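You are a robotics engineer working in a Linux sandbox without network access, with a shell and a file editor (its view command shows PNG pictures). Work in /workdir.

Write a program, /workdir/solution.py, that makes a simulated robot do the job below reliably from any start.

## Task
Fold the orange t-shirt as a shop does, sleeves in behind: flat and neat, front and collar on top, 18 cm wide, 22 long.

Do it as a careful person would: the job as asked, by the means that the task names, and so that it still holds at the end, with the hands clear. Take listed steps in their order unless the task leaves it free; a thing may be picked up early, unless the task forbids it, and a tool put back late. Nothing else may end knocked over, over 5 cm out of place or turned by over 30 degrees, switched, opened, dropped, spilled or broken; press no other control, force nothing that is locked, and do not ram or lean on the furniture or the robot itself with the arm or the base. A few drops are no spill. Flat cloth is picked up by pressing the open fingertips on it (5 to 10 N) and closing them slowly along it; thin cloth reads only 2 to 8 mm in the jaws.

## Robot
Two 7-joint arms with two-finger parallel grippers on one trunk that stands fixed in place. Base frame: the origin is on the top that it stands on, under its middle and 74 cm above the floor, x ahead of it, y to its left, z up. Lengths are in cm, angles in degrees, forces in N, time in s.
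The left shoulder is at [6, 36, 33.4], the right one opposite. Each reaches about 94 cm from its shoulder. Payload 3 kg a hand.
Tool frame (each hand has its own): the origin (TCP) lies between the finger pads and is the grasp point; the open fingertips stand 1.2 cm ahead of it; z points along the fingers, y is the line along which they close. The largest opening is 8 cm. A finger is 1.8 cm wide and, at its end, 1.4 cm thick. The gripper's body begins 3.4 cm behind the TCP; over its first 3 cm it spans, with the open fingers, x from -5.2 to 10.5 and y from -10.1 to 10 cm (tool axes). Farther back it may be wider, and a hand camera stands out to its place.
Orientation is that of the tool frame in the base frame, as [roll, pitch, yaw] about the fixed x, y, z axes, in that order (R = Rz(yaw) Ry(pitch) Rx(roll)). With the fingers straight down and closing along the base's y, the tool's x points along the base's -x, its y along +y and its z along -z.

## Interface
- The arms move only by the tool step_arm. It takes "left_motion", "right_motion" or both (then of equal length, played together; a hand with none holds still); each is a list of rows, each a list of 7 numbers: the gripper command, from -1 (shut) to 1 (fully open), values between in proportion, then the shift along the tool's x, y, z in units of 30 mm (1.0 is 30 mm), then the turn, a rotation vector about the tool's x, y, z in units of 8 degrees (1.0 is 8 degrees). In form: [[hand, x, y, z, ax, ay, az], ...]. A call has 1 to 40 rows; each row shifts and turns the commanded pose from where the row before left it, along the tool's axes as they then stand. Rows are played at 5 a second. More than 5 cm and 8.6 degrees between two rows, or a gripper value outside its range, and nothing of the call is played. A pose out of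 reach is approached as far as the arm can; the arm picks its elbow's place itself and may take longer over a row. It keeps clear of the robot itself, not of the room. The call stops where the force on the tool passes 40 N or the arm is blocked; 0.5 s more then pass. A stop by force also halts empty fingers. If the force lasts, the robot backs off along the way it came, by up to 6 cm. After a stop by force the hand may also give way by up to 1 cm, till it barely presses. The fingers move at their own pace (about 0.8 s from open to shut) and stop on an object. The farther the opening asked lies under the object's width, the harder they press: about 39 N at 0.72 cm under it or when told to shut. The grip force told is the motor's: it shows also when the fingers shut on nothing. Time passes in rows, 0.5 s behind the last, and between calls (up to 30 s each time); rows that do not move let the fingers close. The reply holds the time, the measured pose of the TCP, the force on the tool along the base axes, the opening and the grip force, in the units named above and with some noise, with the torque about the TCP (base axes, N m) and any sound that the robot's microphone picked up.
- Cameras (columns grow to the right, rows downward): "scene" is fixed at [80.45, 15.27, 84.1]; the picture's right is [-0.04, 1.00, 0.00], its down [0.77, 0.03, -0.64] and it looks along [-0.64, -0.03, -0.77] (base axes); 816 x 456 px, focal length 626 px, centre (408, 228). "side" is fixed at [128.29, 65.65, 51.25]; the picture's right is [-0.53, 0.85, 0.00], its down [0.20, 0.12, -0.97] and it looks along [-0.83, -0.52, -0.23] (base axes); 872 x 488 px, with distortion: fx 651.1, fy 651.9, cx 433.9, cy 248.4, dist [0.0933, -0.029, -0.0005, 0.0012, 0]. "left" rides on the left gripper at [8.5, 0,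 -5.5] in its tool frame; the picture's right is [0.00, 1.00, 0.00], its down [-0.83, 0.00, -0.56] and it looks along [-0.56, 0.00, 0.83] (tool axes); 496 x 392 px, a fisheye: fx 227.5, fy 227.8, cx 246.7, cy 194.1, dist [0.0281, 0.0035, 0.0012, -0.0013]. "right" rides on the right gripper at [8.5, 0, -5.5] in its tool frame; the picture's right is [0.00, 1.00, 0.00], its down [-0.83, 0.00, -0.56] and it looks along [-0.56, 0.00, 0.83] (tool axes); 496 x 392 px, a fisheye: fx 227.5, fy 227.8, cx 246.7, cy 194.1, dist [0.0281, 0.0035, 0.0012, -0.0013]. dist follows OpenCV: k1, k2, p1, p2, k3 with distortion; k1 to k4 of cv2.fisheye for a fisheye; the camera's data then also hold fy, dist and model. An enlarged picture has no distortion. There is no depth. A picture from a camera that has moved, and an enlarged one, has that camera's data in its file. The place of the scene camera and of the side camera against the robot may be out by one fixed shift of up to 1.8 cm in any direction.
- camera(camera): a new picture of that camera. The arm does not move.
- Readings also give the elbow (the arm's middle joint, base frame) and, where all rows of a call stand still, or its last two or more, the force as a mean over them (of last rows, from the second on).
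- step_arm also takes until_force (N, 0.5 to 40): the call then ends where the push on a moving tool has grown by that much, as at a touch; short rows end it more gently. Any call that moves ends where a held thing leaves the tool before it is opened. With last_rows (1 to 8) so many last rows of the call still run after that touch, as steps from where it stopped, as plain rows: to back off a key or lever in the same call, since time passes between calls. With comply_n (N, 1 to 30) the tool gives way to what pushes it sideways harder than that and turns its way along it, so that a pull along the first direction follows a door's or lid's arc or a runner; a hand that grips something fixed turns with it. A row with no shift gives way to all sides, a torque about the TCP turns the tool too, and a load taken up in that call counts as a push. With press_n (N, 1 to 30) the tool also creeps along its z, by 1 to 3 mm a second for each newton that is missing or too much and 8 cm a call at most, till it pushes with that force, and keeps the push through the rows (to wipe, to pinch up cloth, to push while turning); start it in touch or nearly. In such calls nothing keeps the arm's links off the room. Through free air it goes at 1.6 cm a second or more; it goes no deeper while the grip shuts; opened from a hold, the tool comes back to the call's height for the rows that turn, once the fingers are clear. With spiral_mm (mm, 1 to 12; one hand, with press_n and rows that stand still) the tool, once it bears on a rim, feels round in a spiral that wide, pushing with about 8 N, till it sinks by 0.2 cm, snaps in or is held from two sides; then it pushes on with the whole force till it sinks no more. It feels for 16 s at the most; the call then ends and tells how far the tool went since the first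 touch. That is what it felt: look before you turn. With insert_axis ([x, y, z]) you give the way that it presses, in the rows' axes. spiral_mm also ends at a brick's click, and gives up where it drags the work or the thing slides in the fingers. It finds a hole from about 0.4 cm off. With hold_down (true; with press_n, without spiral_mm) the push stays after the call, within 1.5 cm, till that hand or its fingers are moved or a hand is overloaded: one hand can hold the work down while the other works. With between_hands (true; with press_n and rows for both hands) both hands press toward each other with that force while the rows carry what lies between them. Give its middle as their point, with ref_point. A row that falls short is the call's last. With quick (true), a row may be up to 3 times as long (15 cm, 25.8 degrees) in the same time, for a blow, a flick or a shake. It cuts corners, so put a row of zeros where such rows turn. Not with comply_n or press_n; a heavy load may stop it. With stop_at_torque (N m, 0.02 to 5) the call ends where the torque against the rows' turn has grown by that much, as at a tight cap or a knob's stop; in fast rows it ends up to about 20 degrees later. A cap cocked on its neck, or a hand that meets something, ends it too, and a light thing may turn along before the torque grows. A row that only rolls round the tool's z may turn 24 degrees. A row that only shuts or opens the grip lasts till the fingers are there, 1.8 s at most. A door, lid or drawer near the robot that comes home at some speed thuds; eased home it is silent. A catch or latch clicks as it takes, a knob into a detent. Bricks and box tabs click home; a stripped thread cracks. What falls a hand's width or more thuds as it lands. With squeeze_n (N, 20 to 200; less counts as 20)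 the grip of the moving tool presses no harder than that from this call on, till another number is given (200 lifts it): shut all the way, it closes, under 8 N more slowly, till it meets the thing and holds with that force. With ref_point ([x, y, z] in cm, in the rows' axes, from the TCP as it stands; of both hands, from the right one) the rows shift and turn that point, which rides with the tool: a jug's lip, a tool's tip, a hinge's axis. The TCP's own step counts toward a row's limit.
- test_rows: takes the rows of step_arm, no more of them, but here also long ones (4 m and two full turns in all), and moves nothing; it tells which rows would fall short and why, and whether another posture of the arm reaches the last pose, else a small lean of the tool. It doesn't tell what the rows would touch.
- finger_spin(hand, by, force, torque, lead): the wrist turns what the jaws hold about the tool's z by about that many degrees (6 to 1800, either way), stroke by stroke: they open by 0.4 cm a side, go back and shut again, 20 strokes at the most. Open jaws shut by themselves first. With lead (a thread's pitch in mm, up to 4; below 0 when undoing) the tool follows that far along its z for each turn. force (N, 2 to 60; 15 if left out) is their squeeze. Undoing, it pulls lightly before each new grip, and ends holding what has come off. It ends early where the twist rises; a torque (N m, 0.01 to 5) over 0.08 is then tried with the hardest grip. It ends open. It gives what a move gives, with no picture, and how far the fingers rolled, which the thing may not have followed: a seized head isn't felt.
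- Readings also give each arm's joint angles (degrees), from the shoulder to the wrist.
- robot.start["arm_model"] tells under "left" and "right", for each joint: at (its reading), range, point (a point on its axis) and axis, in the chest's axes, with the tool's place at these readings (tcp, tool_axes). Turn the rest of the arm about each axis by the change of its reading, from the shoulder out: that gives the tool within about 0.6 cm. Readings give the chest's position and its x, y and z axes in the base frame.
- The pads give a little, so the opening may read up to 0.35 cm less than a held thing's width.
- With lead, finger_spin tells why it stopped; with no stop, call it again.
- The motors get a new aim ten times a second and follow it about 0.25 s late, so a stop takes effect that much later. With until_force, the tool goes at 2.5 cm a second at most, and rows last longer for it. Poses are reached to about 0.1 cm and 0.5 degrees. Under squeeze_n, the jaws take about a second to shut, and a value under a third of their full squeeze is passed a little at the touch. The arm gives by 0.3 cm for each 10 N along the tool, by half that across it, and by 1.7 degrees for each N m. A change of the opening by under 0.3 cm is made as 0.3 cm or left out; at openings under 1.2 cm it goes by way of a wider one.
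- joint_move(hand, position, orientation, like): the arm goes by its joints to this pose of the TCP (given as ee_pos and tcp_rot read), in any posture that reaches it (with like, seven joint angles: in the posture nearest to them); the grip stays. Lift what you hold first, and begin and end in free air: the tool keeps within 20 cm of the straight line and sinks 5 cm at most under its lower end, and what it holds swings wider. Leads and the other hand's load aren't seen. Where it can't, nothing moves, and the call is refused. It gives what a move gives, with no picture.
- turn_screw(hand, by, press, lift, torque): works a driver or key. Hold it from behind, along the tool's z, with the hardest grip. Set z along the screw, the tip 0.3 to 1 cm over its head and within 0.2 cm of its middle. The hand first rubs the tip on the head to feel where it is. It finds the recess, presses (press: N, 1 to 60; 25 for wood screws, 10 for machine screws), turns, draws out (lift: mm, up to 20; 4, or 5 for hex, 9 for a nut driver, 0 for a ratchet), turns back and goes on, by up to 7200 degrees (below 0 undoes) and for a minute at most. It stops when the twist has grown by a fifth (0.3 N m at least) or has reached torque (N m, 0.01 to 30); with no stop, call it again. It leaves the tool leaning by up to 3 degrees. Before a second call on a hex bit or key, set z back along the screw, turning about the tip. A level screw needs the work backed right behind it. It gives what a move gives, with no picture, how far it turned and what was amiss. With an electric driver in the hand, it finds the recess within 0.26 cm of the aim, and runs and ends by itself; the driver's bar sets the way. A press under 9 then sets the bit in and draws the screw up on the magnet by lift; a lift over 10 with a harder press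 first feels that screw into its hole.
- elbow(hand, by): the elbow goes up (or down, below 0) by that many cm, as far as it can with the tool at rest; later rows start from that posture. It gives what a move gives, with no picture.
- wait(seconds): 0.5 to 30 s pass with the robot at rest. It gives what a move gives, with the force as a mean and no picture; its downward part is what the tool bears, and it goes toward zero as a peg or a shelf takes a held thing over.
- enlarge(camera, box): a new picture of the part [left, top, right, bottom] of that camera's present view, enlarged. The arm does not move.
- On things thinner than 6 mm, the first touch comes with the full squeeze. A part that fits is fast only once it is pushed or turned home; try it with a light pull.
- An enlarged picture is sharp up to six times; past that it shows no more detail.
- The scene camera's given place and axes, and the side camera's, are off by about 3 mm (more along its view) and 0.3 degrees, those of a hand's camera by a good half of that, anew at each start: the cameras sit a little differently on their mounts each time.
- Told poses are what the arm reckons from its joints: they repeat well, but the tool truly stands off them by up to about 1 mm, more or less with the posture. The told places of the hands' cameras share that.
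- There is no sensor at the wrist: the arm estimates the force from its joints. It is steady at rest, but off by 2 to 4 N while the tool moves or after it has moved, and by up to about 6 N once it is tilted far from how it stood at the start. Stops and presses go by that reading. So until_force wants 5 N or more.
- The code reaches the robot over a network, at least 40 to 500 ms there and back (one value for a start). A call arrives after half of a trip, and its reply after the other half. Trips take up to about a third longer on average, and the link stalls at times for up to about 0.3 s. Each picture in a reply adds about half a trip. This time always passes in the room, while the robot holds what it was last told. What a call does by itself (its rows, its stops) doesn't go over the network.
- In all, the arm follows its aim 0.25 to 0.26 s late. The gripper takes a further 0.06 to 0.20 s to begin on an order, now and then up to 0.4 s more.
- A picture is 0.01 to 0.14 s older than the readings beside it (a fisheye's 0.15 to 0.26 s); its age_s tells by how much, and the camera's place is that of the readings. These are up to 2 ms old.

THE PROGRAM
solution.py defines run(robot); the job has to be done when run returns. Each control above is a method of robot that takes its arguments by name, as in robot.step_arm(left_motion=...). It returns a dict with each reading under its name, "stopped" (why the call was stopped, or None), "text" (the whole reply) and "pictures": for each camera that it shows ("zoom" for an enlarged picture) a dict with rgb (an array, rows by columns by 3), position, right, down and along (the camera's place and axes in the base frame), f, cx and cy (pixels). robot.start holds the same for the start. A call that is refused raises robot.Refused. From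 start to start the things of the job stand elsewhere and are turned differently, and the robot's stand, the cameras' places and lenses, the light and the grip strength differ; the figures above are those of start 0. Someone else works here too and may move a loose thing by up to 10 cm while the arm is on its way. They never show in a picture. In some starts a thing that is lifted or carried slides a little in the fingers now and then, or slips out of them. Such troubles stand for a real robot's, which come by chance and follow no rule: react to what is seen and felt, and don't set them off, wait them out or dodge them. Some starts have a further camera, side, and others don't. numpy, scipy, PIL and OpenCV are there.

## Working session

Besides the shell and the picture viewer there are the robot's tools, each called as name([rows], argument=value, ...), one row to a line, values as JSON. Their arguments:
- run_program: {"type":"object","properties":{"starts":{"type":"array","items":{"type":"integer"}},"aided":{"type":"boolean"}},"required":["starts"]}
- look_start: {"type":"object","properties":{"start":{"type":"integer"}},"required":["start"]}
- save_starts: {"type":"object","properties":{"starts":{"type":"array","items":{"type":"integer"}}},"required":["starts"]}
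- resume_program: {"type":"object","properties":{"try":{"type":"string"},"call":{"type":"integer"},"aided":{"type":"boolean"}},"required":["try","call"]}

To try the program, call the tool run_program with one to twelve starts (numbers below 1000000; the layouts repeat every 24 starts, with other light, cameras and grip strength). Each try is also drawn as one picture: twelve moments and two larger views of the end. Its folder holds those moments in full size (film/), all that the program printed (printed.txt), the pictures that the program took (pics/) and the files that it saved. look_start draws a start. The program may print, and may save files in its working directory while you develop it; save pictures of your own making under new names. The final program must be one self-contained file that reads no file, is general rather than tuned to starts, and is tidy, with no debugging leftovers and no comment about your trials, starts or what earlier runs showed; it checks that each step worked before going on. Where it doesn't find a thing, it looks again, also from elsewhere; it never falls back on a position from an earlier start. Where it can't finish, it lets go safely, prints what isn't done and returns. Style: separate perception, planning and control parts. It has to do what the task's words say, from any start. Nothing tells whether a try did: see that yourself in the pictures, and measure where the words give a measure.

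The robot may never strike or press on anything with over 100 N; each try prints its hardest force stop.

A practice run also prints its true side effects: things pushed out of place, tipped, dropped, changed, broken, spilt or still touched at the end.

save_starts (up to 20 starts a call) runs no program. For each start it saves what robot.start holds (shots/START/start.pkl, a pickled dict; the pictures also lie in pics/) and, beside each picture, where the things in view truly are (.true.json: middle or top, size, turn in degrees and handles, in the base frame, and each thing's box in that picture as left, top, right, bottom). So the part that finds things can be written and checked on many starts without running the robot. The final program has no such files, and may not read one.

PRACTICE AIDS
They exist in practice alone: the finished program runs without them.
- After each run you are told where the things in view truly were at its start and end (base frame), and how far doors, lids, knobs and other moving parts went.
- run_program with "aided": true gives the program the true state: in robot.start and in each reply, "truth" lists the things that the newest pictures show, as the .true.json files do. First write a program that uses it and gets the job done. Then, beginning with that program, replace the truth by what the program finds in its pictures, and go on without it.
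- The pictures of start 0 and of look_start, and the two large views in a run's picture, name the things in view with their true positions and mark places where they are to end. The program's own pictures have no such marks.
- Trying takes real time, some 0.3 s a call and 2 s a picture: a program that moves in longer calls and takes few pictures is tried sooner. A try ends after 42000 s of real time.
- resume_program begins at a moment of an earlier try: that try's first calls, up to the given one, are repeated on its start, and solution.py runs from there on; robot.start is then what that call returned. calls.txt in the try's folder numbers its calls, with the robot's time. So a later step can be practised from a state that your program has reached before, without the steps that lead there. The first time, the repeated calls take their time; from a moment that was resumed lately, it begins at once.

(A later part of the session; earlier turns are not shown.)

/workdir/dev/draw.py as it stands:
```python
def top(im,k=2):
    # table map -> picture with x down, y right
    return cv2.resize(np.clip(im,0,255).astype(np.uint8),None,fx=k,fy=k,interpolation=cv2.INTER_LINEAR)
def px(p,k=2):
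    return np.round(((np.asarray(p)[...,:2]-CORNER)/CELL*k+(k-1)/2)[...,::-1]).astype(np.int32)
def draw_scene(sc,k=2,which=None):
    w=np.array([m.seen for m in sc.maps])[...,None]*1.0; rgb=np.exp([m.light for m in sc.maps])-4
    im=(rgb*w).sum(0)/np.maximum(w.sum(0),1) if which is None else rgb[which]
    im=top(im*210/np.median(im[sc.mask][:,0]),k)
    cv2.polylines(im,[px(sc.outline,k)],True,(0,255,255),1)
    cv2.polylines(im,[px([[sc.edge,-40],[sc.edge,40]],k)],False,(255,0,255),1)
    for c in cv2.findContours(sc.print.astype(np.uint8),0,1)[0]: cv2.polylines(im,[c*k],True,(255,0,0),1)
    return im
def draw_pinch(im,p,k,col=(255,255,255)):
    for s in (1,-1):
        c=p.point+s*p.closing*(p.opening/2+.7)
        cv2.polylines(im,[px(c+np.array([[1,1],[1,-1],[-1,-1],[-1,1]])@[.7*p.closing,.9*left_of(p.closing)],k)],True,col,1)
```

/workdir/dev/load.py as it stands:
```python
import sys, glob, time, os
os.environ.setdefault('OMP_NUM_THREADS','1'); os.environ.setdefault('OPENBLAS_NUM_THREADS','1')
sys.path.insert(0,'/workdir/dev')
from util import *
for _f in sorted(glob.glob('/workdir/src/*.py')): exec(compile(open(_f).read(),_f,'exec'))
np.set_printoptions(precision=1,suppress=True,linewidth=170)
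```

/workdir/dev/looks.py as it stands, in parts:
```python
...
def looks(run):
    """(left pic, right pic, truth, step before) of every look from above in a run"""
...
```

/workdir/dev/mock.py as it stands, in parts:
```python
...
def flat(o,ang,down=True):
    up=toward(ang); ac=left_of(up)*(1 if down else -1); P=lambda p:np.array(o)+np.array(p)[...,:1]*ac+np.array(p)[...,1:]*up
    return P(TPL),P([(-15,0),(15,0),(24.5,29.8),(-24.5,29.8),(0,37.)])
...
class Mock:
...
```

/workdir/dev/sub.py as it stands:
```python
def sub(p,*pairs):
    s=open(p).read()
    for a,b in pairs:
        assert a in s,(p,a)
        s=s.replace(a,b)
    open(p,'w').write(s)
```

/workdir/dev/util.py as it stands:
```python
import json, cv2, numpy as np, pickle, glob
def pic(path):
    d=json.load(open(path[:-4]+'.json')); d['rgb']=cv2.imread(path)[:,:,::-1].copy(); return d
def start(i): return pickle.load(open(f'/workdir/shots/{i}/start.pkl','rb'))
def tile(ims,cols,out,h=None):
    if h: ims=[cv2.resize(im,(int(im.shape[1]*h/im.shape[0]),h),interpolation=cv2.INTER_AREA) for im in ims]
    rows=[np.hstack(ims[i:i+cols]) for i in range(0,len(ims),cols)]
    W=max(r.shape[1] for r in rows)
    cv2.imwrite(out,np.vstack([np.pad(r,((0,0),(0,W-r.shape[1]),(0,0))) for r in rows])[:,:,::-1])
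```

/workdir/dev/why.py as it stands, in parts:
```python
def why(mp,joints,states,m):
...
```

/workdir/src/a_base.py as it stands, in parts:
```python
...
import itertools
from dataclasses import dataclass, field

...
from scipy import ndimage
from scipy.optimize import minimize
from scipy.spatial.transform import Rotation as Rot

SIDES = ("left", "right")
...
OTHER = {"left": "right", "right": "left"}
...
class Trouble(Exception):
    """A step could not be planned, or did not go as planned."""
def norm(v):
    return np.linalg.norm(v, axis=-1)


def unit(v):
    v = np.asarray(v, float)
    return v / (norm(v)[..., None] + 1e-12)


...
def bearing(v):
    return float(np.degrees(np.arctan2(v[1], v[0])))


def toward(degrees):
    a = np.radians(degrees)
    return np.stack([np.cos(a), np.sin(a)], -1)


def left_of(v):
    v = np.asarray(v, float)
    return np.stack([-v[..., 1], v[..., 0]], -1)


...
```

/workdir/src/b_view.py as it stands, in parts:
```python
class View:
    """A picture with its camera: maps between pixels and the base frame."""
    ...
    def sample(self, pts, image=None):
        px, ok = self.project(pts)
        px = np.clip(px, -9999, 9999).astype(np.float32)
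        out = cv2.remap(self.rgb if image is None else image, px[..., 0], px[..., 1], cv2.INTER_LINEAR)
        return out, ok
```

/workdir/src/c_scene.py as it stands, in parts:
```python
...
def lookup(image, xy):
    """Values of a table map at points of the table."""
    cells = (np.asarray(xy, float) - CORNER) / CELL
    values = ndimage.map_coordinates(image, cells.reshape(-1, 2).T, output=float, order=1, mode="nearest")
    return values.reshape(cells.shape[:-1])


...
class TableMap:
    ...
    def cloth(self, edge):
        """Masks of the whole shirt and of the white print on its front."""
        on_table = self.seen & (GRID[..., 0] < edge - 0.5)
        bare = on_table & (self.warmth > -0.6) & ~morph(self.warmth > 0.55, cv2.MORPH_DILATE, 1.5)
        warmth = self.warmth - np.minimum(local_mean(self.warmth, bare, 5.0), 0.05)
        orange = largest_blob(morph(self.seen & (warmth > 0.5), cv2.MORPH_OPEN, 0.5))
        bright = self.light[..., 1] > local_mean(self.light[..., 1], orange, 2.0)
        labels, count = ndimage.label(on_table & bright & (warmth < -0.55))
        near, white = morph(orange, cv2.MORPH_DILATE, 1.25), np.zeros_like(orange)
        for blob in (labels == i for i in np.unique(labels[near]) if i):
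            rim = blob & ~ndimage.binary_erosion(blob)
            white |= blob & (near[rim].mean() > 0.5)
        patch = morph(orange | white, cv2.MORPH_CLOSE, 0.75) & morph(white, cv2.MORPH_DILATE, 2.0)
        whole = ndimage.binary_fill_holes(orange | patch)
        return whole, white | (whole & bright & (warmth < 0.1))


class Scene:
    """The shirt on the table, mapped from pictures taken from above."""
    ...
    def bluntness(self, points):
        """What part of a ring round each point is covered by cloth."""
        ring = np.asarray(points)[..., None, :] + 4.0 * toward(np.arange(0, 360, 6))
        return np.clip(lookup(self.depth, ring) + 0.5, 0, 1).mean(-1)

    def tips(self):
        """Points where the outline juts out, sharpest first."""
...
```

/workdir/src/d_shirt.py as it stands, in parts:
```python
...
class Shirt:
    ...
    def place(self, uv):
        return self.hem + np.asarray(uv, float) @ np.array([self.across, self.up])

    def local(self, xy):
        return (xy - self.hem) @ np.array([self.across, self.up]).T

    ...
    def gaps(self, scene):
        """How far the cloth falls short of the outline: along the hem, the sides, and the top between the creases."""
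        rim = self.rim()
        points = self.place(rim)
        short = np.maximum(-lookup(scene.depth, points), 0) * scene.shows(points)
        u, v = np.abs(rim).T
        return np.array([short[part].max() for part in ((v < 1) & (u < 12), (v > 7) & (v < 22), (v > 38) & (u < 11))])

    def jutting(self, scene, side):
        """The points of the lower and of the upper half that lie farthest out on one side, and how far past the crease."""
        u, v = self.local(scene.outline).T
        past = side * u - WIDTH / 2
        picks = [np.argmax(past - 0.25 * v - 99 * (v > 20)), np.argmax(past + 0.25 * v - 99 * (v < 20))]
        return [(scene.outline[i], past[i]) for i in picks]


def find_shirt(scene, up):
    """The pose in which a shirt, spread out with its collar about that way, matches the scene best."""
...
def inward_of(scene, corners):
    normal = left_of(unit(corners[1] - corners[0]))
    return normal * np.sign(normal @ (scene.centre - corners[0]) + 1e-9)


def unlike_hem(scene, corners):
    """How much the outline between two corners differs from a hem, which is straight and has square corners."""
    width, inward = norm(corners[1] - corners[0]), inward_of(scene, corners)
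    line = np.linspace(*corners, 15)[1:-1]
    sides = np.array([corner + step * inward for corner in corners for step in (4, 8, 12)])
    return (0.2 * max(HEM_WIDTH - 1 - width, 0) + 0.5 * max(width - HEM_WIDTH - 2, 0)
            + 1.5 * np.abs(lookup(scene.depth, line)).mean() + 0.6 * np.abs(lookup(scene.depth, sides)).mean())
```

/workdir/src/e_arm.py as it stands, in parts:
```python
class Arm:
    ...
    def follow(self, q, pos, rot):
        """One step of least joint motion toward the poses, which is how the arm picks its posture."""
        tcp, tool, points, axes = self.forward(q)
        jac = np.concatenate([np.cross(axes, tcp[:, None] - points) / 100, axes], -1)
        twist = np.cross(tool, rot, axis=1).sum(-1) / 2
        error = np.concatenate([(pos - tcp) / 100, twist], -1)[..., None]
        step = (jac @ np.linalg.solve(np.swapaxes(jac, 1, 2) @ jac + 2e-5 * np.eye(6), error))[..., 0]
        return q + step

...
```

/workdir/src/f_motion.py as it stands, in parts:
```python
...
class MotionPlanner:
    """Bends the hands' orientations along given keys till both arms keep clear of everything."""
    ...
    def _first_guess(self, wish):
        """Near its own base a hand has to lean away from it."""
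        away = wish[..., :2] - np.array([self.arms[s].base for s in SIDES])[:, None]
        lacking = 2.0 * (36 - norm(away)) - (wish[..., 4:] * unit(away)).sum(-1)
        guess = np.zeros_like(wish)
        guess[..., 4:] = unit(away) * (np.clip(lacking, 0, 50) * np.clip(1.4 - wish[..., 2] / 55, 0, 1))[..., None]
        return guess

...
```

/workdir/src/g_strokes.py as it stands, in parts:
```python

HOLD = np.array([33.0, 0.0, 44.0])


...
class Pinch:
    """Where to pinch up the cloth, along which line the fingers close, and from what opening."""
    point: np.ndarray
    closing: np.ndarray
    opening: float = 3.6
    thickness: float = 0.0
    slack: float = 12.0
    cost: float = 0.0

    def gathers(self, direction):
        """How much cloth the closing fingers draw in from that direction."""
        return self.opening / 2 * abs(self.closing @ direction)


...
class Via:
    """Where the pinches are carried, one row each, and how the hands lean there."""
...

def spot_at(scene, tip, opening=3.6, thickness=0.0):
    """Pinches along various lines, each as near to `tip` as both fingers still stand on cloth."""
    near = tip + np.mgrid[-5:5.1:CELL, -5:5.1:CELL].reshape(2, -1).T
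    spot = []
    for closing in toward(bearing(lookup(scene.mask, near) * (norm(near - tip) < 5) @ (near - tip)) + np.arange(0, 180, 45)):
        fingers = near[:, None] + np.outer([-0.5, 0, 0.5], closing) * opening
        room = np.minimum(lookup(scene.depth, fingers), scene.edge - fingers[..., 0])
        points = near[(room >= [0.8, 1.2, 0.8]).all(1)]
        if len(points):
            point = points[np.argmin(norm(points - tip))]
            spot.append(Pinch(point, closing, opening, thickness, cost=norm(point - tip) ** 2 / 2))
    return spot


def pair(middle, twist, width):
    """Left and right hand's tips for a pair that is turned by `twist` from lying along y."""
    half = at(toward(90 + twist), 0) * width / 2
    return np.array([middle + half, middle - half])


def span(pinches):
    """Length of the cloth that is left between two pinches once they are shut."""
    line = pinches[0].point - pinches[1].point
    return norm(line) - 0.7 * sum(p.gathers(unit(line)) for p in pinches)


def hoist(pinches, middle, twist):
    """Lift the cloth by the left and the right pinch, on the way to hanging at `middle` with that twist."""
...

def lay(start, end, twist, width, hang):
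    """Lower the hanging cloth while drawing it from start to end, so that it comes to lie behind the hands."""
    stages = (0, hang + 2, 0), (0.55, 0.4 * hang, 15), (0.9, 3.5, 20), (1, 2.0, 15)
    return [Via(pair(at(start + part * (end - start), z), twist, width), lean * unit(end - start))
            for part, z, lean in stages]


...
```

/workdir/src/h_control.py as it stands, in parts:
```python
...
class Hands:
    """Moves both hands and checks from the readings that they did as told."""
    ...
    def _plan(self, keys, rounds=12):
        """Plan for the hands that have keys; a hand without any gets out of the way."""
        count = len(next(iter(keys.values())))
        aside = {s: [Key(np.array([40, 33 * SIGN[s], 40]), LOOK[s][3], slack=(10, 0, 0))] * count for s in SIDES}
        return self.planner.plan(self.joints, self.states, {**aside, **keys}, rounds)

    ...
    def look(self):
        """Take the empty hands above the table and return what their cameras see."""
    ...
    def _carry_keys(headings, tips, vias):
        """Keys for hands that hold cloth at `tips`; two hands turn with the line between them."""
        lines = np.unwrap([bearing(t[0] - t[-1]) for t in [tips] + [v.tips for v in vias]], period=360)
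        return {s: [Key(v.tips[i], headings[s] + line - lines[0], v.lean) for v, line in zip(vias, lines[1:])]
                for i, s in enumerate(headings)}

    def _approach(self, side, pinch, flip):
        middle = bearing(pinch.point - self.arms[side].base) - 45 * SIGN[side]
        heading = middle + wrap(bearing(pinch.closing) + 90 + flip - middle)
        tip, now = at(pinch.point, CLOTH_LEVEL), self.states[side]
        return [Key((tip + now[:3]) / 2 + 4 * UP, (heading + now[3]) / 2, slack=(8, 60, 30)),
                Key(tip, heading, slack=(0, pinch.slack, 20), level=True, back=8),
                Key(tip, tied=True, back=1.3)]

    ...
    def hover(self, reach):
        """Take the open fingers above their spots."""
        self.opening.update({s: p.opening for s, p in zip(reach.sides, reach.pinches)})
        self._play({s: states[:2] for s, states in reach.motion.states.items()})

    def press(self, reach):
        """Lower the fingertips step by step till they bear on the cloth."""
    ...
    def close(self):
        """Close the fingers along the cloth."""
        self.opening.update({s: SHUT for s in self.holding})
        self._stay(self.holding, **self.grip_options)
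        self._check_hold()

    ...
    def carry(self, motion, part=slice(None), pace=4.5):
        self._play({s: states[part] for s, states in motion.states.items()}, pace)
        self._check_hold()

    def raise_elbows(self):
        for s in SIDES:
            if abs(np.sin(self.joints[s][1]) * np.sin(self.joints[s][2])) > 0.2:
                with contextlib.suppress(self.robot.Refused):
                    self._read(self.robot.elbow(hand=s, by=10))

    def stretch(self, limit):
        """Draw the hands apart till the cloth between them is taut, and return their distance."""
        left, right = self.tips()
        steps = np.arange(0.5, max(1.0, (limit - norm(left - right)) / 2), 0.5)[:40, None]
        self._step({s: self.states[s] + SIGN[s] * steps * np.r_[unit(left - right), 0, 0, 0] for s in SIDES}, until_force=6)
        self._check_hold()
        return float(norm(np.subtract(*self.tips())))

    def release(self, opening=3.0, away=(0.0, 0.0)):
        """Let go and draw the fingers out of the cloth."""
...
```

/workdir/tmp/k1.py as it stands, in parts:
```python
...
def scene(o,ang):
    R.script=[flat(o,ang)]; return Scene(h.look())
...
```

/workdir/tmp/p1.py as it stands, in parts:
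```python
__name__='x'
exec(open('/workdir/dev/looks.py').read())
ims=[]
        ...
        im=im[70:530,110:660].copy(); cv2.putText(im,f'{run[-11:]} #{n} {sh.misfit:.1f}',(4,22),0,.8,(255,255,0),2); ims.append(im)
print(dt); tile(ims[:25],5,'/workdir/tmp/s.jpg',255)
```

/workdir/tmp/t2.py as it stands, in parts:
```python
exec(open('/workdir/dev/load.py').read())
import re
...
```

```bash
cd /workdir && python3 - <<'E'
import sys; sys.path.insert(0,'/workdir/dev')
from sub import sub
sub('/workdir/src/c_scene.py',("orange, 2.0)\n        labels, count = ndimage.label(on_table & bright & (warmth < -0.55))","orange, 2.0) + 0.25\n        labels, _ = ndimage.label(on_table & bright & (warmth < -0.1))"),
('''        whole = ndimage.binary_fill_holes(orange | patch)
        return whole, white | (whole & bright & (warmth < 0.1))
''','''        return ndimage.binary_fill_holes(orange | patch), white
'''))
E
python3 tmp/p1.py '00[78]_*' | cut -c1-45 | paste - - - ; python3 - <<'E'
__name__='x'
exec(open('/workdir/dev/looks.py').read())
Q=np.array([[20.6,6.0],[11.8,3.4],[9.0,0.4],[27.0,3.9],[16.3,-10.1]])
for run in sorted(glob.glob('runs/00[78]_*')):
    a,b,t,st,n=looks(run)[0]; sc=Scene([View(pic(a)),View(pic(b))]); P=np.array(t['own_corners']+[t['neck']])[:,:2]
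    A,B=Q-Q.mean(0),P-P.mean(0); e=unit([(A*B).sum(),(A[:,0]*B[:,1]-A[:,1]*B[:,0]).sum()]); g=lambda p:(p-P.mean(0))@np.array([e,left_of(e)]).T+Q.mean(0)
    print(run[5:],round(bearing(e)),round(sc.area),sc.print.sum()/16,' '.join(f'({g(p)[0]:.0f},{g(p)[1]:.0f}):{sc.bluntness(p):.2f}' for p in sc.tips()))
E
```

```text
/007_start1 13 trail  A=468 star=9 mis=3.38 g	/007_start1 23 spread A=481 star=10 mis=3.33 	/007_start1 33 spread A=485 star=9 mis=3.29 g
007_start10 14 trail  A=456 star=2 mis=1.76 g	007_start10 31 spread A=871 star=6 mis=1.18 g	007_start10 42 trail  A=541 star=4 mis=2.16 g
007_start10 52 spread A=530 star=5 mis=2.15 g	007_start10 62 spread A=533 star=4 mis=2.10 g	007_start11 25 trail  A=490 star=0 mis=3.44 g
007_start11 42 spread A=769 star=19 mis=2.96 	007_start11 59 spread A=980 star=0 mis=1.63 g	007_start13 13 trail  A=493 star=7 mis=1.41 g
007_start13 32 spread A=491 star=0 mis=0.79 g	007_start17 32 spread A=860 star=37 mis=2.64 	007_start17 42 should A=867 star=38 mis=2.64 
007_start17 52 should A=878 star=34 mis=2.67 	/007_start2 32 spread A=523 star=8 mis=2.33 g	/007_start3 45 trail  A=581 star=0 mis=1.93 g
/007_start4 13 trail  A=458 star=0 mis=1.71 g	/007_start4 32 spread A=547 star=0 mis=1.36 g	/007_start4 42 trail! A=544 star=0 mis=1.34 g
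/007_start4 52 trail! A=540 star=0 mis=1.34 g	/007_start5 25 trail  A=468 star=23 mis=2.29 	/007_start5 44 spread A=584 star=0 mis=1.29 g
/007_start5 55 trail  A=607 star=40 mis=1.88 	/007_start5 72 spread A=747 star=0 mis=1.98 g	/007_start6 14 trail  A=484 star=2 mis=1.89 g
/007_start6 33 spread A=737 star=0 mis=0.81 g	/007_start6 44 trail  A=544 star=0 mis=1.43 g	/007_start6 54 spread A=542 star=0 mis=1.39 g
/007_start6 64 spread A=545 star=0 mis=1.39 g	/008_start1 24 spread A=990 star=35 mis=1.64 	/008_start1 42 hem    A=1267 star=0 mis=0.46 
008_start10 25 spread A=926 star=23 mis=1.32 	008_start10 43 hem    A=998 star=0 mis=1.14 g	008_start11 23 spread A=952 star=4 mis=2.03 g
008_start11 41 hem    A=1214 star=0 mis=1.32 	008_start12 25 spread A=918 star=0 mis=1.82 g	008_start12 42 hem    A=1128 star=0 mis=0.90 
008_start13 23 spread A=936 star=21 mis=1.35 	008_start17 33 spread A=854 star=37 mis=2.22 	008_start17 51 hem    A=1081 star=0 mis=1.69 
/008_start2 25 spread A=636 star=4 mis=3.12 g	/008_start3 23 spread A=703 star=0 mis=2.82 g	/008_start3 37 hem!   A=652 star=0 mis=2.16 g
/008_start3 42 hem!   A=654 star=0 mis=2.09 g	/008_start5 24 spread A=960 star=22 mis=1.33 	/008_start5 41 hem    A=1083 star=0 mis=1.45 
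/008_start6 25 spread A=909 star=0 mis=1.88 g	/008_start6 42 hem!   A=1022 star=0 mis=0.89 	/008_start8 25 spread A=842 star=0 mis=2.06 g
/008_start8 42 hem!   A=1255 star=0 mis=0.40 	0.020750761032104492	
007_start0 0 271 2.1875 (16,-12):0.15 (27,8):0.30 (19,9):0.33 (10,4):0.34 (27,-5):0.37
007_start1 174 274 1.5625 (16,-12):0.20 (27,8):0.28 (8,0):0.33 (18,9):0.34 (28,-3):0.39 (11,5):0.42 (24,-6):0.43
007_start10 2 268 2.0 (17,-12):0.17 (27,8):0.30 (10,4):0.32 (19,9):0.34 (27,-4):0.36
007_start11 -169 286 0.5 (16,-12):0.22 (8,-1):0.30 (27,7):0.30 (18,10):0.32 (29,-3):0.36 (12,6):0.40
007_start12 -10 263 2.6875 (17,-12):0.15 (27,8):0.25 (10,7):0.29 (8,-0):0.30 (28,-4):0.33 (18,9):0.35 (28,2):0.41 (13,-8):0.42
007_start13 -4 266 2.375 (17,-11):0.16 (27,8):0.29 (8,-0):0.32 (18,9):0.35 (27,-4):0.37 (12,6):0.38
007_start17 180 282 1.0625 (16,-12):0.22 (28,8):0.29 (8,-1):0.30 (18,9):0.34 (12,6):0.36 (29,-2):0.39
007_start2 177 284 0.9375 (15,-11):0.24 (8,-1):0.27 (27,8):0.31 (11,6):0.31 (18,9):0.33 (29,-1):0.38 (25,-5):0.42
007_start3 19 266 2.8125 (17,-11):0.19 (8,-2):0.27 (9,5):0.27 (27,8):0.27 (18,10):0.31 (27,-3):0.36 (28,3):0.42
007_start4 -9 270 2.375 (17,-12):0.15 (8,-0):0.30 (27,7):0.30 (27,-4):0.36 (18,9):0.36 (10,5):0.36
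007_start5 -15 273 2.6875 (17,-12):0.14 (27,8):0.29 (27,-4):0.35 (18,9):0.36 (8,-1):0.37 (11,5):0.39
007_start6 9 267 2.8125 (15,-11):0.19 (27,8):0.28 (9,5):0.29 (9,-2):0.32 (18,9):0.33 (27,-4):0.40
008_start1 174 274 1.5625 (16,-12):0.20 (27,8):0.28 (8,0):0.33 (18,9):0.34 (28,-3):0.39 (11,5):0.42 (24,-6):0.43
008_start10 2 268 1.9375 (17,-12):0.17 (27,8):0.28 (10,5):0.31 (18,9):0.32 (27,-4):0.37
008_start11 -169 284 0.5 (16,-12):0.22 (8,-1):0.29 (27,8):0.31 (17,10):0.31 (11,5):0.35 (29,-3):0.36
008_start12 -10 262 2.375 (17,-12):0.15 (27,8):0.25 (8,-0):0.31 (27,-4):0.33 (18,9):0.36 (11,6):0.38 (28,3):0.41 (13,-8):0.42
008_start13 -4 266 2.375 (17,-11):0.16 (27,8):0.29 (8,-0):0.32 (18,9):0.36 (27,-4):0.37 (12,6):0.38
008_start17 180 289 1.1875 (16,-12):0.22 (28,7):0.31 (8,-0):0.31 (18,9):0.35 (29,-2):0.37 (12,6):0.38
008_start2 177 286 0.9375 (16,-11):0.23 (8,-1):0.27 (27,9):0.30 (11,6):0.32 (18,9):0.32 (29,-1):0.37 (25,-5):0.43
008_start3 19 264 2.875 (17,-11):0.18 (27,8):0.27 (9,5):0.27 (8,-2):0.28 (18,10):0.31 (27,-3):0.37
008_start4 -9 270 2.375 (17,-12):0.15 (8,-0):0.30 (27,7):0.30 (27,-4):0.36 (18,9):0.36 (10,5):0.36
008_start5 -15 272 2.6875 (16,-12):0.14 (27,8):0.29 (18,9):0.36 (27,-4):0.37 (9,1):0.37 (11,5):0.42
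008_start6 9 267 2.8125 (17,-11):0.19 (27,8):0.27 (9,4):0.30 (9,-2):0.32 (18,9):0.33 (27,-4):0.40
008_start8 -18 272 2.8125 (16,-12):0.15 (27,8):0.29 (10,5):0.32 (19,9):0.34 (27,-4):0.36 (9,-2):0.36
```

```bash
cd /workdir && cp src/g_strokes.py dev/old_g.txt && cp src/h_control.py dev/old_h.txt && python3 - <<'E'
import sys,re; sys.path.insert(0,'/workdir/dev')
from sub import sub
p='/workdir/src/g_strokes.py'; s=open(p).read()
a=s.index('def spot_at'); b=s.index('def pair(')
s=s[:a]+'''def spot_at(scene, tip, like, turns, misses=0):
    """Pinches as near to `tip` as both fingers stand on cloth: `like`, turned by each angle at its cost.

    After misses the fingers take more cloth.
    """
    near = tip + np.mgrid[-6:6.1:CELL, -6:6.1:CELL].reshape(2, -1).T
    opening, inset, spot = like.opening + 0.6 * min(misses, 3), INSET + 0.3 * min(misses, 3), []
    for angle, cost in turns.items():
        closing = toward(bearing(like.closing) + angle)
        fingers = near[:, None] + np.outer([-0.5, 0, 0.5], closing) * opening
        points = near[(np.minimum(lookup(scene.depth, fingers), scene.edge - fingers[..., 0]) >= inset).all(1)]
        if len(points):
            point = points[np.argmin(norm(points - tip))]
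            spot.append(replace(like, point=point, closing=closing, opening=opening, cost=cost + norm(point - tip) ** 2 / 2))
    return spot


'''+s[b:]
open(p,'w').write(s)
sub(p,('HOLD = np.array([33.0, 0.0, 44.0])\n','HOLD = np.array([33.0, 0.0, 45.0])\nINSET = 0.8\n'),
('''    point: np.ndarray
    closing: np.ndarray
    opening: float = 3.6
    thickness: float = 0.0
    slack: float = 12.0
''','''    closing: np.ndarray
    opening: float
    thickness: float = 0.0
    lean: tuple = (0.0, 0.0)
    point: np.ndarray = None
'''),
('''    stages = (0, hang + 2, 0), (0.55, 0.4 * hang, 15), (0.9, 3.5, 20), (1, 2.0, 15)''','''    stages = (0, hang + 3, 0), (0.52, 0.52 * hang, 10), (0.88, 4.5, 15), (1, 1.6, 10)'''))
sub('/workdir/src/a_base.py',('import dataclass, field','import dataclass, replace'),('from scipy.optimize import minimize\n',''))
sub('/workdir/src/h_control.py',('Key(tip, heading, slack=(0, pinch.slack, 20), level=True, back=8)','Key(tip, heading, pinch.lean, (0, 10, 20), level=True, back=8)'))
E
cat > tmp/f1.py <<'E'
exec(open('/workdir/dev/mock.py').read()); exec(open('/workdir/dev/why.py').read()); MotionPlanner.plan=_plan
M=Mock(3,[flat((30,0),90)]); h=Hands(M); h.look()
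# hem at y=-5 (body toward +y), closing along y
for inner in SIDES:
  for s in (1,-1):
    print('inner',inner,'lay toward',s)
    for xc,y0,y1 in eval(sys.argv[1]):
        pts={inner:np.array([17.,-4]),OTHER[inner]:np.array([43.,-2])}; tw=90 if inner=='left' else -90; best=None
        spots=[[Pinch(toward(90+a),3,point=pts[k],cost=abs(a)/3) for a in (0,)] for k in SIDES]
        for ways in itertools.product(*map(h._approaches,SIDES,spots)):
            ps,keys=zip(*ways); a,b=np.array([xc,-s*y0]),np.array([xc,s*y1]); route=hoist(ps,a,tw)+lay(a,b,tw,28.5,42)
            on=h._carry_keys({k:kk[1].heading for k,kk in zip(SIDES,keys)},[p.point for p in ps],route)
            m=h._plan({k:kk+on[k] for k,kk in zip(SIDES,keys)})
            if not best or m.cost<best.cost: best=m
        print('  ',xc,y0,y1,round(best.cost),round(best.breach,2),[best.states[k][[1,5,-1],3:].round().astype(int).ravel().tolist() for k in SIDES],why(h.planner,h.joints,h.states,best),flush=True)
E
(python3 tmp/f1.py '[(26,24,21),(26,21,18),(28,24,21)]' > tmp/o1 &  python3 tmp/f1.py '[(30,24,21),(33,25,22),(30,26,23)]' > tmp/o2; wait); cat tmp/o1 tmp/o2 | cut -c1-220
```

```text
inner left lay toward 1
   26 24 21 22 0.52 [[-178, -7, 0, -169, -2, 10, -195, 22, -30], [0, 1, 0, -4, 6, -1, -4, 5, 12]] 
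   26 21 18 15 0.23 [[-179, -7, 0, -176, -6, 8, -193, 22, -27], [0, -2, 0, -4, 3, -2, -4, 6, 12]] arms[3]=0.8@0.1
   28 24 21 19 0.38 [[-178, -7, 0, -173, -3, 11, -197, 21, -30], [0, 0, 0, -4, 5, -3, -4, 5, 12]] 
inner left lay toward -1
   26 24 21 13 0.18 [[-178, -6, 0, -183, 3, -26, -153, 22, 13], [0, 0, 0, -4, 5, -3, -4, 4, -13]] 
   26 21 18 8 0.16 [[-179, -6, 0, -184, 3, -20, -160, 15, 8], [0, 1, 0, -4, 4, -1, -5, 3, -13]] 
   28 24 21 10 0.16 [[-178, -6, 0, -184, 2, -25, -161, 21, 10], [0, -2, 0, -4, 3, -4, -5, 4, -12]] 
inner right lay toward 1
   26 24 21 14 0.14 [[0, 6, 0, -4, 2, 4, -4, 8, 11], [181, 9, 0, 178, 3, 26, 153, 20, -14]] 
   26 21 18 7 0.13 [[0, 6, 0, -4, 2, 1, -4, 8, 11], [181, 9, 0, 174, 1, 21, 159, 12, -9]] 
   28 24 21 12 0.17 [[0, 6, 0, -5, 5, 7, -4, 8, 7], [181, 9, 0, 175, 5, 24, 161, 16, -13]] 
inner right lay toward -1
   26 24 21 19 0.33 [[-180, 8, 0, -185, 7, 2, -184, 6, -12], [181, 8, 0, 169, -2, -11, 195, 23, 29]] 
   26 21 18 13 0.22 [[-180, 9, 0, -185, 5, 2, -184, 7, -12], [180, 8, 0, 174, -5, -4, 182, 19, 25]] 
   28 24 21 19 0.44 [[0, 7, 0, -4, 7, 8, -3, 12, -12], [181, 9, 0, 175, -9, -12, 188, 24, 26]] 
inner left lay toward 1
   30 24 21 17 0.25 [[-178, -6, 0, -173, -4, 9, -195, 22, -28], [1, 1, 0, -4, 3, -1, -4, 9, 12]] 
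   33 25 22 16 0.27 [[-178, -7, 0, -177, -4, 9, -194, 22, -27], [1, 3, 0, -4, 3, -5, -4, 14, 10]] 
   30 26 23 21 0.41 [[-178, -7, 0, -169, -3, 11, -193, 23, -29], [1, 3, 0, -4, 4, -2, -4, 11, 12]] 
inner left lay toward -1
   30 24 21 7 0.15 [[-178, -6, 0, -184, 7, -20, -170, 18, 6], [0, -3, 0, -4, 4, -8, -5, 5, -11]] 
   33 25 22 8624 30.64 [[-178, 1, 0, -117, 17, 7, -175, 9, -1], [1, 13, 0, 36, 0, 0, -20, 11, -2]] l.fixed[9]=0.8@8.0 l.joint[1]=1.0@4.9 r.fixed[17]=3.5@8.0 r.table[18]=4.8@8.0 r.ik[0]=9.0@5.0 r.joint[3]=14.4@7.9 arms[3]
   30 26 23 3328 12.53 [[-180, 0, 0, -184, 18, -18, -184, 0, -10], [0, 0, 0, -4, 0, 0, -4, 0, -10]] l.fixed[12]=4.4@8.0 r.ik[0]=3.2@5.1 r.joint[5]=0.9@8.0 arms[12]=2.9@4.5
inner right lay toward 1
   30 24 21 9 0.16 [[0, 6, 0, -5, 3, 8, -4, 7, 9], [181, 9, 0, 173, 5, 23, 167, 11, -12]] 
   33 25 22 3802 18.41 [[-191, 7, -1, -257, 0, 0, -177, 11, 13], [183, 5, 0, 172, 16, 2, 174, 8, 1]] l.fixed[17]=3.6@8.0 l.table[18]=4.5@8.0 l.ik[0]=6.4@5.0 l.joint[3]=14.6@8.0 r.fixed[9]=0.9@8.0 r.joint[5]=1.0@2.0 arms[
   30 26 23 29 0.86 [[-180, 9, 0, -187, 5, 9, -185, 5, 9], [182, 8, 0, 177, 6, 24, 165, 14, -18]] r.joint[5]=1.1@8.0
inner right lay toward -1
   30 24 21 18 0.5 [[-180, 7, 0, -185, 6, 10, -186, 17, -6], [181, 6, 0, 174, -3, -11, 181, 23, 23]] 
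   33 25 22 16 0.24 [[-179, 9, 0, -185, 9, 8, -185, 20, 1], [180, 8, 0, 176, -6, -12, 175, 23, 20]] 
   30 26 23 19 0.31 [[-180, 10, 0, -185, 8, 9, -185, 18, -9], [180, 9, 0, 171, -1, -9, 187, 26, 26]] 
```

```bash
cd /workdir && cat > dev/zoom.py <<'E'
exec(open('/workdir/dev/load.py').read())
# zoom.py cols px run:index ... : the enlarged pictures, laid out on the table
cols,n=int(sys.argv[1]),int(sys.argv[2]); ims=[]
g=np.dstack([*np.meshgrid(np.linspace(2,56,n),np.linspace(-28,28,int(n*56/54)),indexing='ij')]); g=np.dstack([g,0*g[...,0]+.5])
for a in sys.argv[3:]:
    r,k=a.split(':'); Z=sorted(glob.glob(f'/workdir/runs/{r}/pics/*zoom.png'))
    for i in eval(f'list(range(len(Z)))[{k.replace("~",":")}]' if '~' in k else f'[{k}]'):
        im=View(pic(Z[i])).sample(g)[0].astype(float); im=np.clip(im*225/np.percentile(im[...,0],97),0,255).astype(np.uint8); cv2.putText(im,f'{r}:{i}',(4,16),0,.55,(255,255,255),1); ims.append(im)
tile(ims,cols,'/workdir/tmp/s.jpg')
E
python3 dev/zoom.py 3 500 008_start12:2 008_start8:2 008_start11:2 008_start6:2 008_start5:2 008_start17:4
```

```text
(no output)
```

View /workdir/tmp/s.jpg

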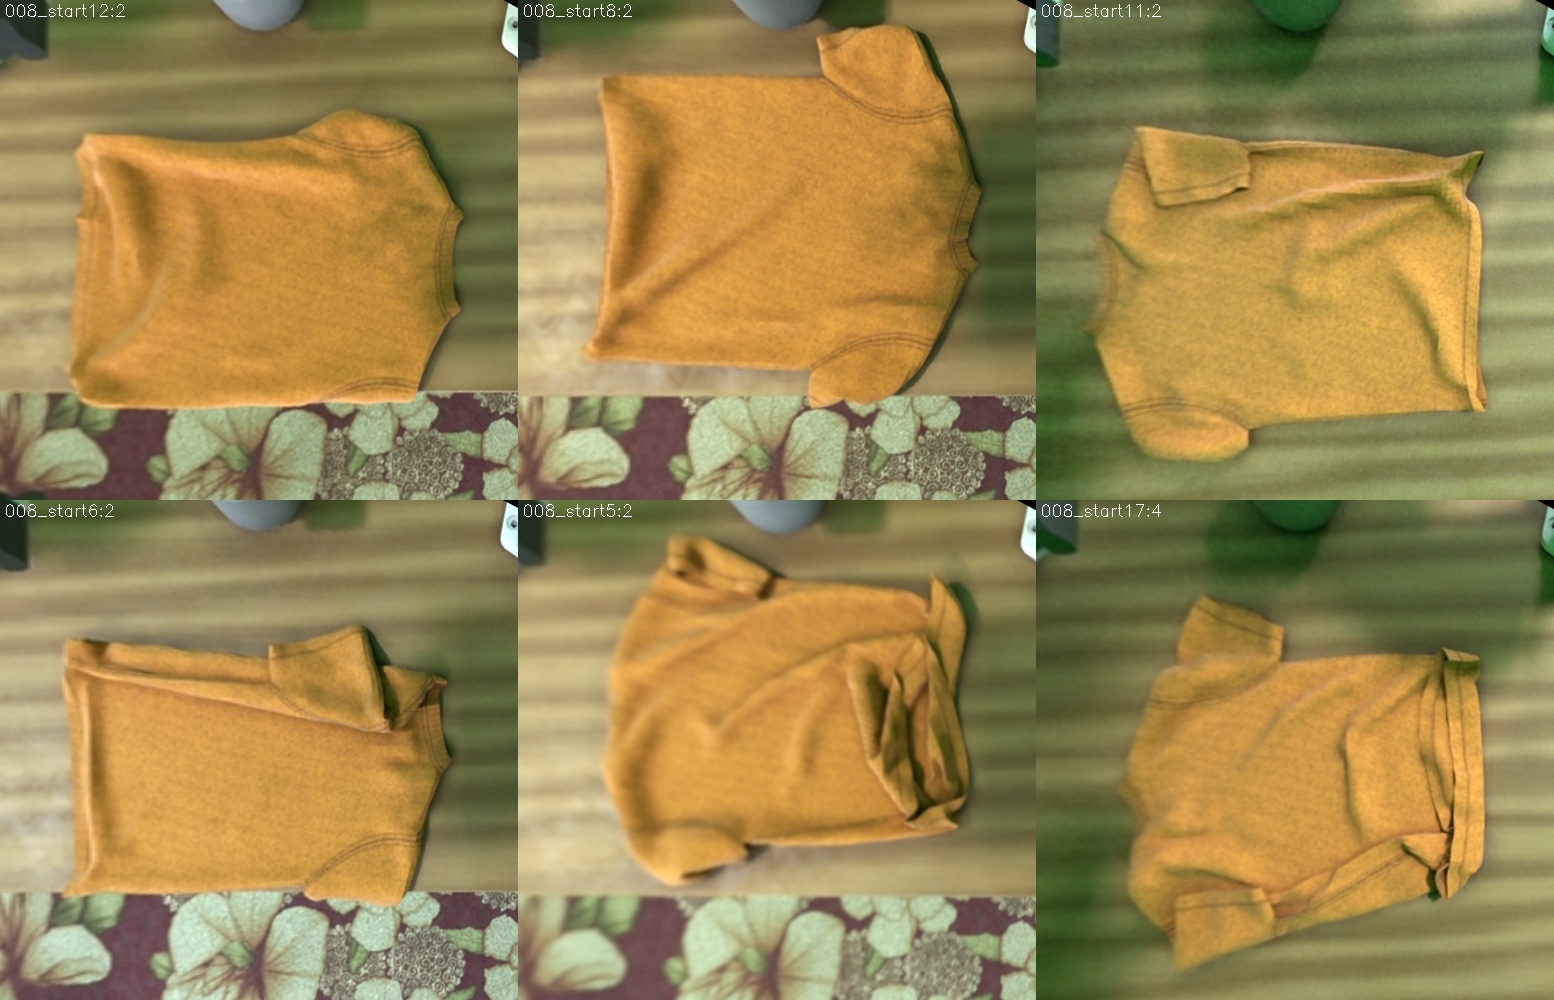

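```bash
cd /workdir && git init -q 2>/dev/null; mv src/h_control.py src/i_control.py && python3 - <<'E'
import sys,re; sys.path.insert(0,'/workdir/dev')
from sub import sub
p='/workdir/src/g_strokes.py'; s=open(p).read()
s=s[:s.index('def lay(')]+'''def lay(start, end, twist, width, hang, last_lean=10.0):
    """Lower the hanging cloth while drawing it from start to end, so that it comes to lie behind the hands."""
    stages = (0, hang + 3, 0), (0.52, 0.52 * hang, 5), (0.88, 4.5, last_lean / 2), (1, 1.5, last_lean)
    return [Via(pair(at(start + part * (end - start), z), twist, width), lean * unit(end - start))
            for part, z, lean in stages]


def fold_over(pinches, crease, out, pull, end_z):
    """Draw the cloth along `out` by `pull`, then turn over what lies beyond the point `crease`."""
    points = np.array([p.point for p in pinches])
    radii = (points - crease) @ out - [p.gathers(out) for p in pinches]
    lifted = Via(np.column_stack([points, np.full(len(points), 1.0)]), pinches[0].lean)
    if len(pinches) == 2:
        points = points.mean(0) + (points - points.mean(0)) * span(pinches) / norm(points[0] - points[1])
    hinges = points + np.outer(pull - (points - crease) @ out, out)
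    vias = [lifted]
    for angle in np.radians([0, 45, 90, 130, 160, 180]):
        part = (1 - np.cos(angle)) / 2
        z = 1.2 + (end_z - 1.2) * part + (ARC_RISE * radii - 0.5) * np.sin(angle)
        lean = np.interp(angle, (0, np.pi), (EDGE_LEAN, -TURNED_LEAN))
        vias.append(Via(np.column_stack([hinges + np.outer(radii * np.cos(angle), out), z]), lean * out))
    return vias
'''
open(p,'w').write(s)
sub(p,('INSET = 0.8\n','INSET = 0.8\nEDGE_LEAN, TURNED_LEAN = 15.0, 38.0\nARC_RISE = 0.8\n'))
sub('/workdir/src/f_motion.py',('''        """Near its own base a hand has to lean away from it."""''','''        """Near its own base a hand has to lean away from it, and far from it toward it."""'''),
('''        guess[..., 4:] = unit(away) * (np.clip(lacking, 0, 50) * np.clip(1.4 - wish[..., 2] / 55, 0, 1))[..., None]
''','''        outward = np.clip(lacking, 0, 50) * np.clip(1.4 - wish[..., 2] / 55, 0, 1)
        inward = np.clip(2.5 * (np.hypot(norm(away), wish[..., 2] - 10) - 72), 0, 40)
        guess[..., 4:] = unit(away) * (outward - inward)[..., None]
'''))
sub('/workdir/src/e_arm.py',('return q + step','return q + step / np.maximum(norm(step) / 0.7, 1)[:, None]'))
E
cat > src/h_steps.py <<'E'


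HANG = 42.5
WIDEST_ALONG_Y = 34.0
HEAP_OPENING, HEM_OPENING, FOLD_OPENING = 3.4, 2.8, 2.8
SIDE_ALLOWANCE, CROSS_ALLOWANCE = 0.2, 0.6
CLEAR_OF_TRUNK = 33.0


@dataclass
class Corners:
    """Two places to hang the shirt by. Of a hem, the way to the collar and the side on top are known."""
    points: np.ndarray
    spots: list
    up: np.ndarray = None
    face_up: bool = False

    def twists(self, pinches, way):
        """The twists of the hands with which a lay along `way` may leave the shirt face down."""
        line = pinches[0].point - pinches[1].point
        if self.up is None:
            return sorted((90, -90), key=lambda twist: -toward(90 + twist) @ line)
        handed = np.sign(left_of(line) @ self.up) * (-1 if self.face_up else 1)
        return [twist for twist in (90, -90) if handed * left_of(toward(90 + twist)) @ way < 0]


def corner_choices(scene, up, misses):
    """Pairs of corners, best first: those that look like the hem, then sharp tips that lie far apart.

    `up` is the way in which the collar is thought to lie, if there is such a guess.
    """
    pairs = [np.array(p) for p in itertools.combinations(scene.tips(), 2) if norm(p[0] - p[1]) > 14]

    def doubt(corners):
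        return unlike_hem(scene, corners) + (1.0 if up is None else 3 * (1 - inward_of(scene, corners) @ up))

    for corners in sorted(pairs, key=doubt)[:2]:
        if scene.area > 600 and doubt(corners) < 4:
            inward = inward_of(scene, corners)
            like, turns = Pinch(inward, HEM_OPENING, 0.2), {0: 0, 25: 8, -25: 8, 50: 25, -50: 25}
            yield Corners(corners, [spot_at(scene, c, like, turns, misses) for c in corners], inward, scene.face_up)
    for corners in sorted(pairs, key=lambda c: 40 * scene.bluntness(c).sum() + abs(norm(c[0] - c[1]) - 30))[:5]:
        likes = [Pinch(unit(scene.centre - c), HEAP_OPENING, 0.8 if scene.area < 400 else 0.3) for c in corners]
        turns = dict.fromkeys((0, 45, 90, 135), 0)
        yield Corners(corners, [spot_at(scene, c, like, turns, misses) for c, like in zip(corners, likes)])


def lays_along_y(corners, pinches, width, edge):
    """Lays along the front of the robot, best first, each with its twist."""
    x = np.clip(edge - 19.5, 24.5, 31.0)
    lean = 10.0 if corners.up is None else 30.0 if corners.face_up else -10.0
    lays = []
    for out, before, beyond in ((0, 24.5, 21.0), (2.5, 22.0, 20.0)):
        for way in (1, -1):
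            start, end = np.array([[x + out, -way * before], [x + out, way * beyond]])
            lays += [(lay(start, end, twist, width, HANG, lean), twist)
                     for twist in corners.twists(pinches, unit(end - start))[:1]]
    return lays


def lays_along_x(width, edge):
    """Lays away from the robot, for a hold that is too wide to be laid along its front."""
    return [lay(np.array([x, 0.0]), np.array([min(edge - 2, 48), 0.0]), 0, width, 31) for x in (13, 16, 19)]


def side_fold(scene, shirt, side, tips, misses):
    """Spots and routes that turn one side of the shirt over its crease, by the tips that jut out there."""
    out = side * shirt.across
    like = Pinch(shirt.up, FOLD_OPENING, 0.2, EDGE_LEAN * out)
    spots = []
    for tip in tips:
        retreat = shirt.up if shirt.local(tip)[1] < 20 else 0.5 * shirt.up - out
        spot = spot_at(scene, tip, like, {0: 0, 30: 5, -30: 5, 60: 15, -60: 15, 90: 20}, misses)
        spots.append(spot + spot_at(scene, tip + 3.5 * retreat, like, {0: 25, 45: 35, -45: 35, 90: 45}, misses))
    crease = shirt.place([side * (WIDTH / 2 + SIDE_ALLOWANCE), LENGTH])
    wanted = min(CLEAR_OF_TRUNK + WIDTH / 2, scene.edge - 2.0) - crease[0] if side == OUTER else 0.0
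    pulls = sorted({max(part * wanted, 0.3) for part in (1.0, 0.6)}, reverse=True)
    return spots, lambda pinches: [fold_over(pinches, crease, out, pull, 2.0) for pull in pulls]


def cross_fold(scene, shirt, misses):
    """Spots and routes that turn the collar half over the hem half."""
    like = Pinch(shirt.across, FOLD_OPENING, 0.2, EDGE_LEAN * shirt.up)
    spots = [spot_at(scene, shirt.place([0, FULL_LENGTH - 1]), like, {0: 0, 25: 20, -25: 20}, misses)]
    crease = shirt.place([0, shirt.local(scene.outline)[:, 1].max() - LENGTH - CROSS_ALLOWANCE])
    return spots, lambda pinches: [fold_over(pinches, crease, shirt.up, 0.3, 2.6)]
E
cat > src/j_job.py <<'E'


MOST_STEPS = 16
JUTS = 3.0
TOLERANCE = 2.0


class Job:
    """Spreads the shirt out face down, folds its sides in and its collar half over, and looks after each step."""

    def __init__(self, robot):
        self.hands = Hands(robot)
        self.scene, self.edge = None, FARTHEST
        self.up = None
        self.steps = self.misses = 0

    def look(self, level=CLOTH_LEVEL):
        for shift in ((0, 0), (0, 0), (4, 14), (4, -14)):
            with contextlib.suppress(Trouble):
                self.scene = Scene(self.hands.look(shift), level, self.edge)
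                self.edge = self.scene.edge
                return
        raise GiveUp("the shirt is not to be seen on the table")

    def step(self, spots, routes, carry=None):
        """Pinch the spots, carry them and let go. Returns the route, False if it failed, None if there is no way."""
        reach = self.hands.reach(spots, routes) if all(spots) else None
        if not reach:
            return None
        self.steps += 1
        if self.steps > MOST_STEPS:
            raise GiveUp("it took too many steps")
        try:
            if not all(self.scene.agrees(view, p.point) for view, p in zip(self.hands.hover(reach), reach.pinches)):
                raise Trouble("the shirt has been moved")
            self.hands.press(reach)
            self.hands.close()
            route = (carry or self._turn_over)(reach)
        except Trouble as trouble:
            print(f"step {self.steps} failed: {trouble}")
            self.misses += isinstance(trouble, Lost)
            self.hands.put_down(self.edge)
            return False
        self.misses = 0
        return route

    def _turn_over(self, reach):
        self.hands.carry(reach.motion, slice(3, None), pace=2.8)
        self.hands.release(3.0, 2.5 * last_way(reach.route))
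        return reach.route

    def _hang_and_lay(self, corners, reach):
        hands, self.up = self.hands, None
        hands.carry(reach.motion, slice(3, 6))
        width = hands.stretch(WIDEST_ALONG_Y)
        if width:
            routes = [route for route, _ in lays_along_y(corners, reach.pinches, width, self.edge)]
            routes.sort(key=lambda route: norm(route[0].tips - hands.tips()).sum())
        else:
            hands.carry(hands.way([[Via(pair(HOLD, 0, WIDEST_ALONG_Y - 2))]])[1])
            routes = lays_along_x(hands.stretch(54) or 50, self.edge)
        hands.raise_elbows()
        route, motion = hands.way(routes)
        hands.carry(motion, pace=3.5)
        hands.release(3.5, (3.0 if corners.face_up else 0.0) * last_way(route))
        return route

    def hang_once(self):
        """Hang the shirt by two corners and lay it down again. Returns its pose if it then lies spread out."""
        for corners in corner_choices(self.scene, self.up, self.misses):
            def routes(pinches):
                width = np.clip(span(pinches), 27, WIDEST_ALONG_Y)
                return [hoist(pinches, route[0].tips.mean(0), twist) + route
                        for route, twist in lays_along_y(corners, pinches, width, self.edge)]

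            route = self.step(corners.spots, routes, lambda reach: self._hang_and_lay(corners, reach))
            if route is not None:
                break
        else:
            raise GiveUp("no two corners of the shirt are within reach")
        self.look()
        if not route:
            return None
        shirt = find_shirt(self.scene, -last_way(route))
        spread = shirt.misfit < 2.0 and shirt.gaps(self.scene)[0] < 9
        self.up = shirt.up if spread else last_way(route)
        return shirt if spread else None

    def spread_out(self):
        """Lay the shirt flat on its face; with each fair lay that falls short, a little less will do."""
        leeway = 1.0
        while True:
            shirt = self.hang_once()
            if shirt and not self.scene.face_up:
                if shirt.misfit < 1.4 * leeway and (shirt.gaps(self.scene) < leeway * np.array([6.0, 3.5, 2.2])).all():
                    return shirt
                leeway += 0.2

    def fold_side(self, shirt, side):
        """Fold in whatever juts out past the crease on one side."""
        for _ in range(4):
            tips = [tip for tip, past in shirt.jutting(self.scene, side) if past > JUTS]
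            if not tips:
                return shirt
            for taken in [tips] + [[tip] for tip in tips[::-1]] * (len(tips) > 1):
                if self.step(*side_fold(self.scene, shirt, side, taken, self.misses)) is not None:
                    break
            else:
                raise Trouble("a side of the shirt is out of reach")
            self.look()
            shirt = follow_shirt(self.scene, shirt, side)
        raise Trouble("a side of the shirt does not stay folded")

    def fold_across(self, shirt):
        """Fold the collar half over, and return the width and the length of the result."""
        for _ in range(3):
            if self.step(*cross_fold(self.scene, shirt, self.misses)) is None:
                raise Trouble("the collar is out of reach")
            self.look(level=1.2)
            size = packet_size(self.scene, shirt.up)
            if size[1] < 35:
                return size
            shirt = follow_shirt(self.scene, shirt, INNER)
        raise Trouble("the collar half does not stay folded")

    def fold(self):
        shirt = self.spread_out()
        for side in (OUTER, INNER):
            shirt = self.fold_side(shirt, side)
        self.up = None
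        size = self.fold_across(shirt)
        if not self.scene.face_up or np.abs(size - [WIDTH, LENGTH]).max() > TOLERANCE or self.scene.area < 0.82 * size.prod():
            raise Trouble(f"the folded shirt, {size[0]:.1f} cm wide and {size[1]:.1f} cm long, is not neat")
        return size


def run(robot):
    job = Job(robot)
    try:
        job.look()
        while True:
            try:
                width, length = job.fold()
                print(f"The shirt is folded, front on top: {width:.1f} cm wide, {length:.1f} cm long.")
                return
            except Trouble as trouble:
                print(f"Starting over: {trouble}.")
    except GiveUp as reason:
        print(f"The shirt is not folded as asked: {reason}.")
E
```

```text
(no output)
```

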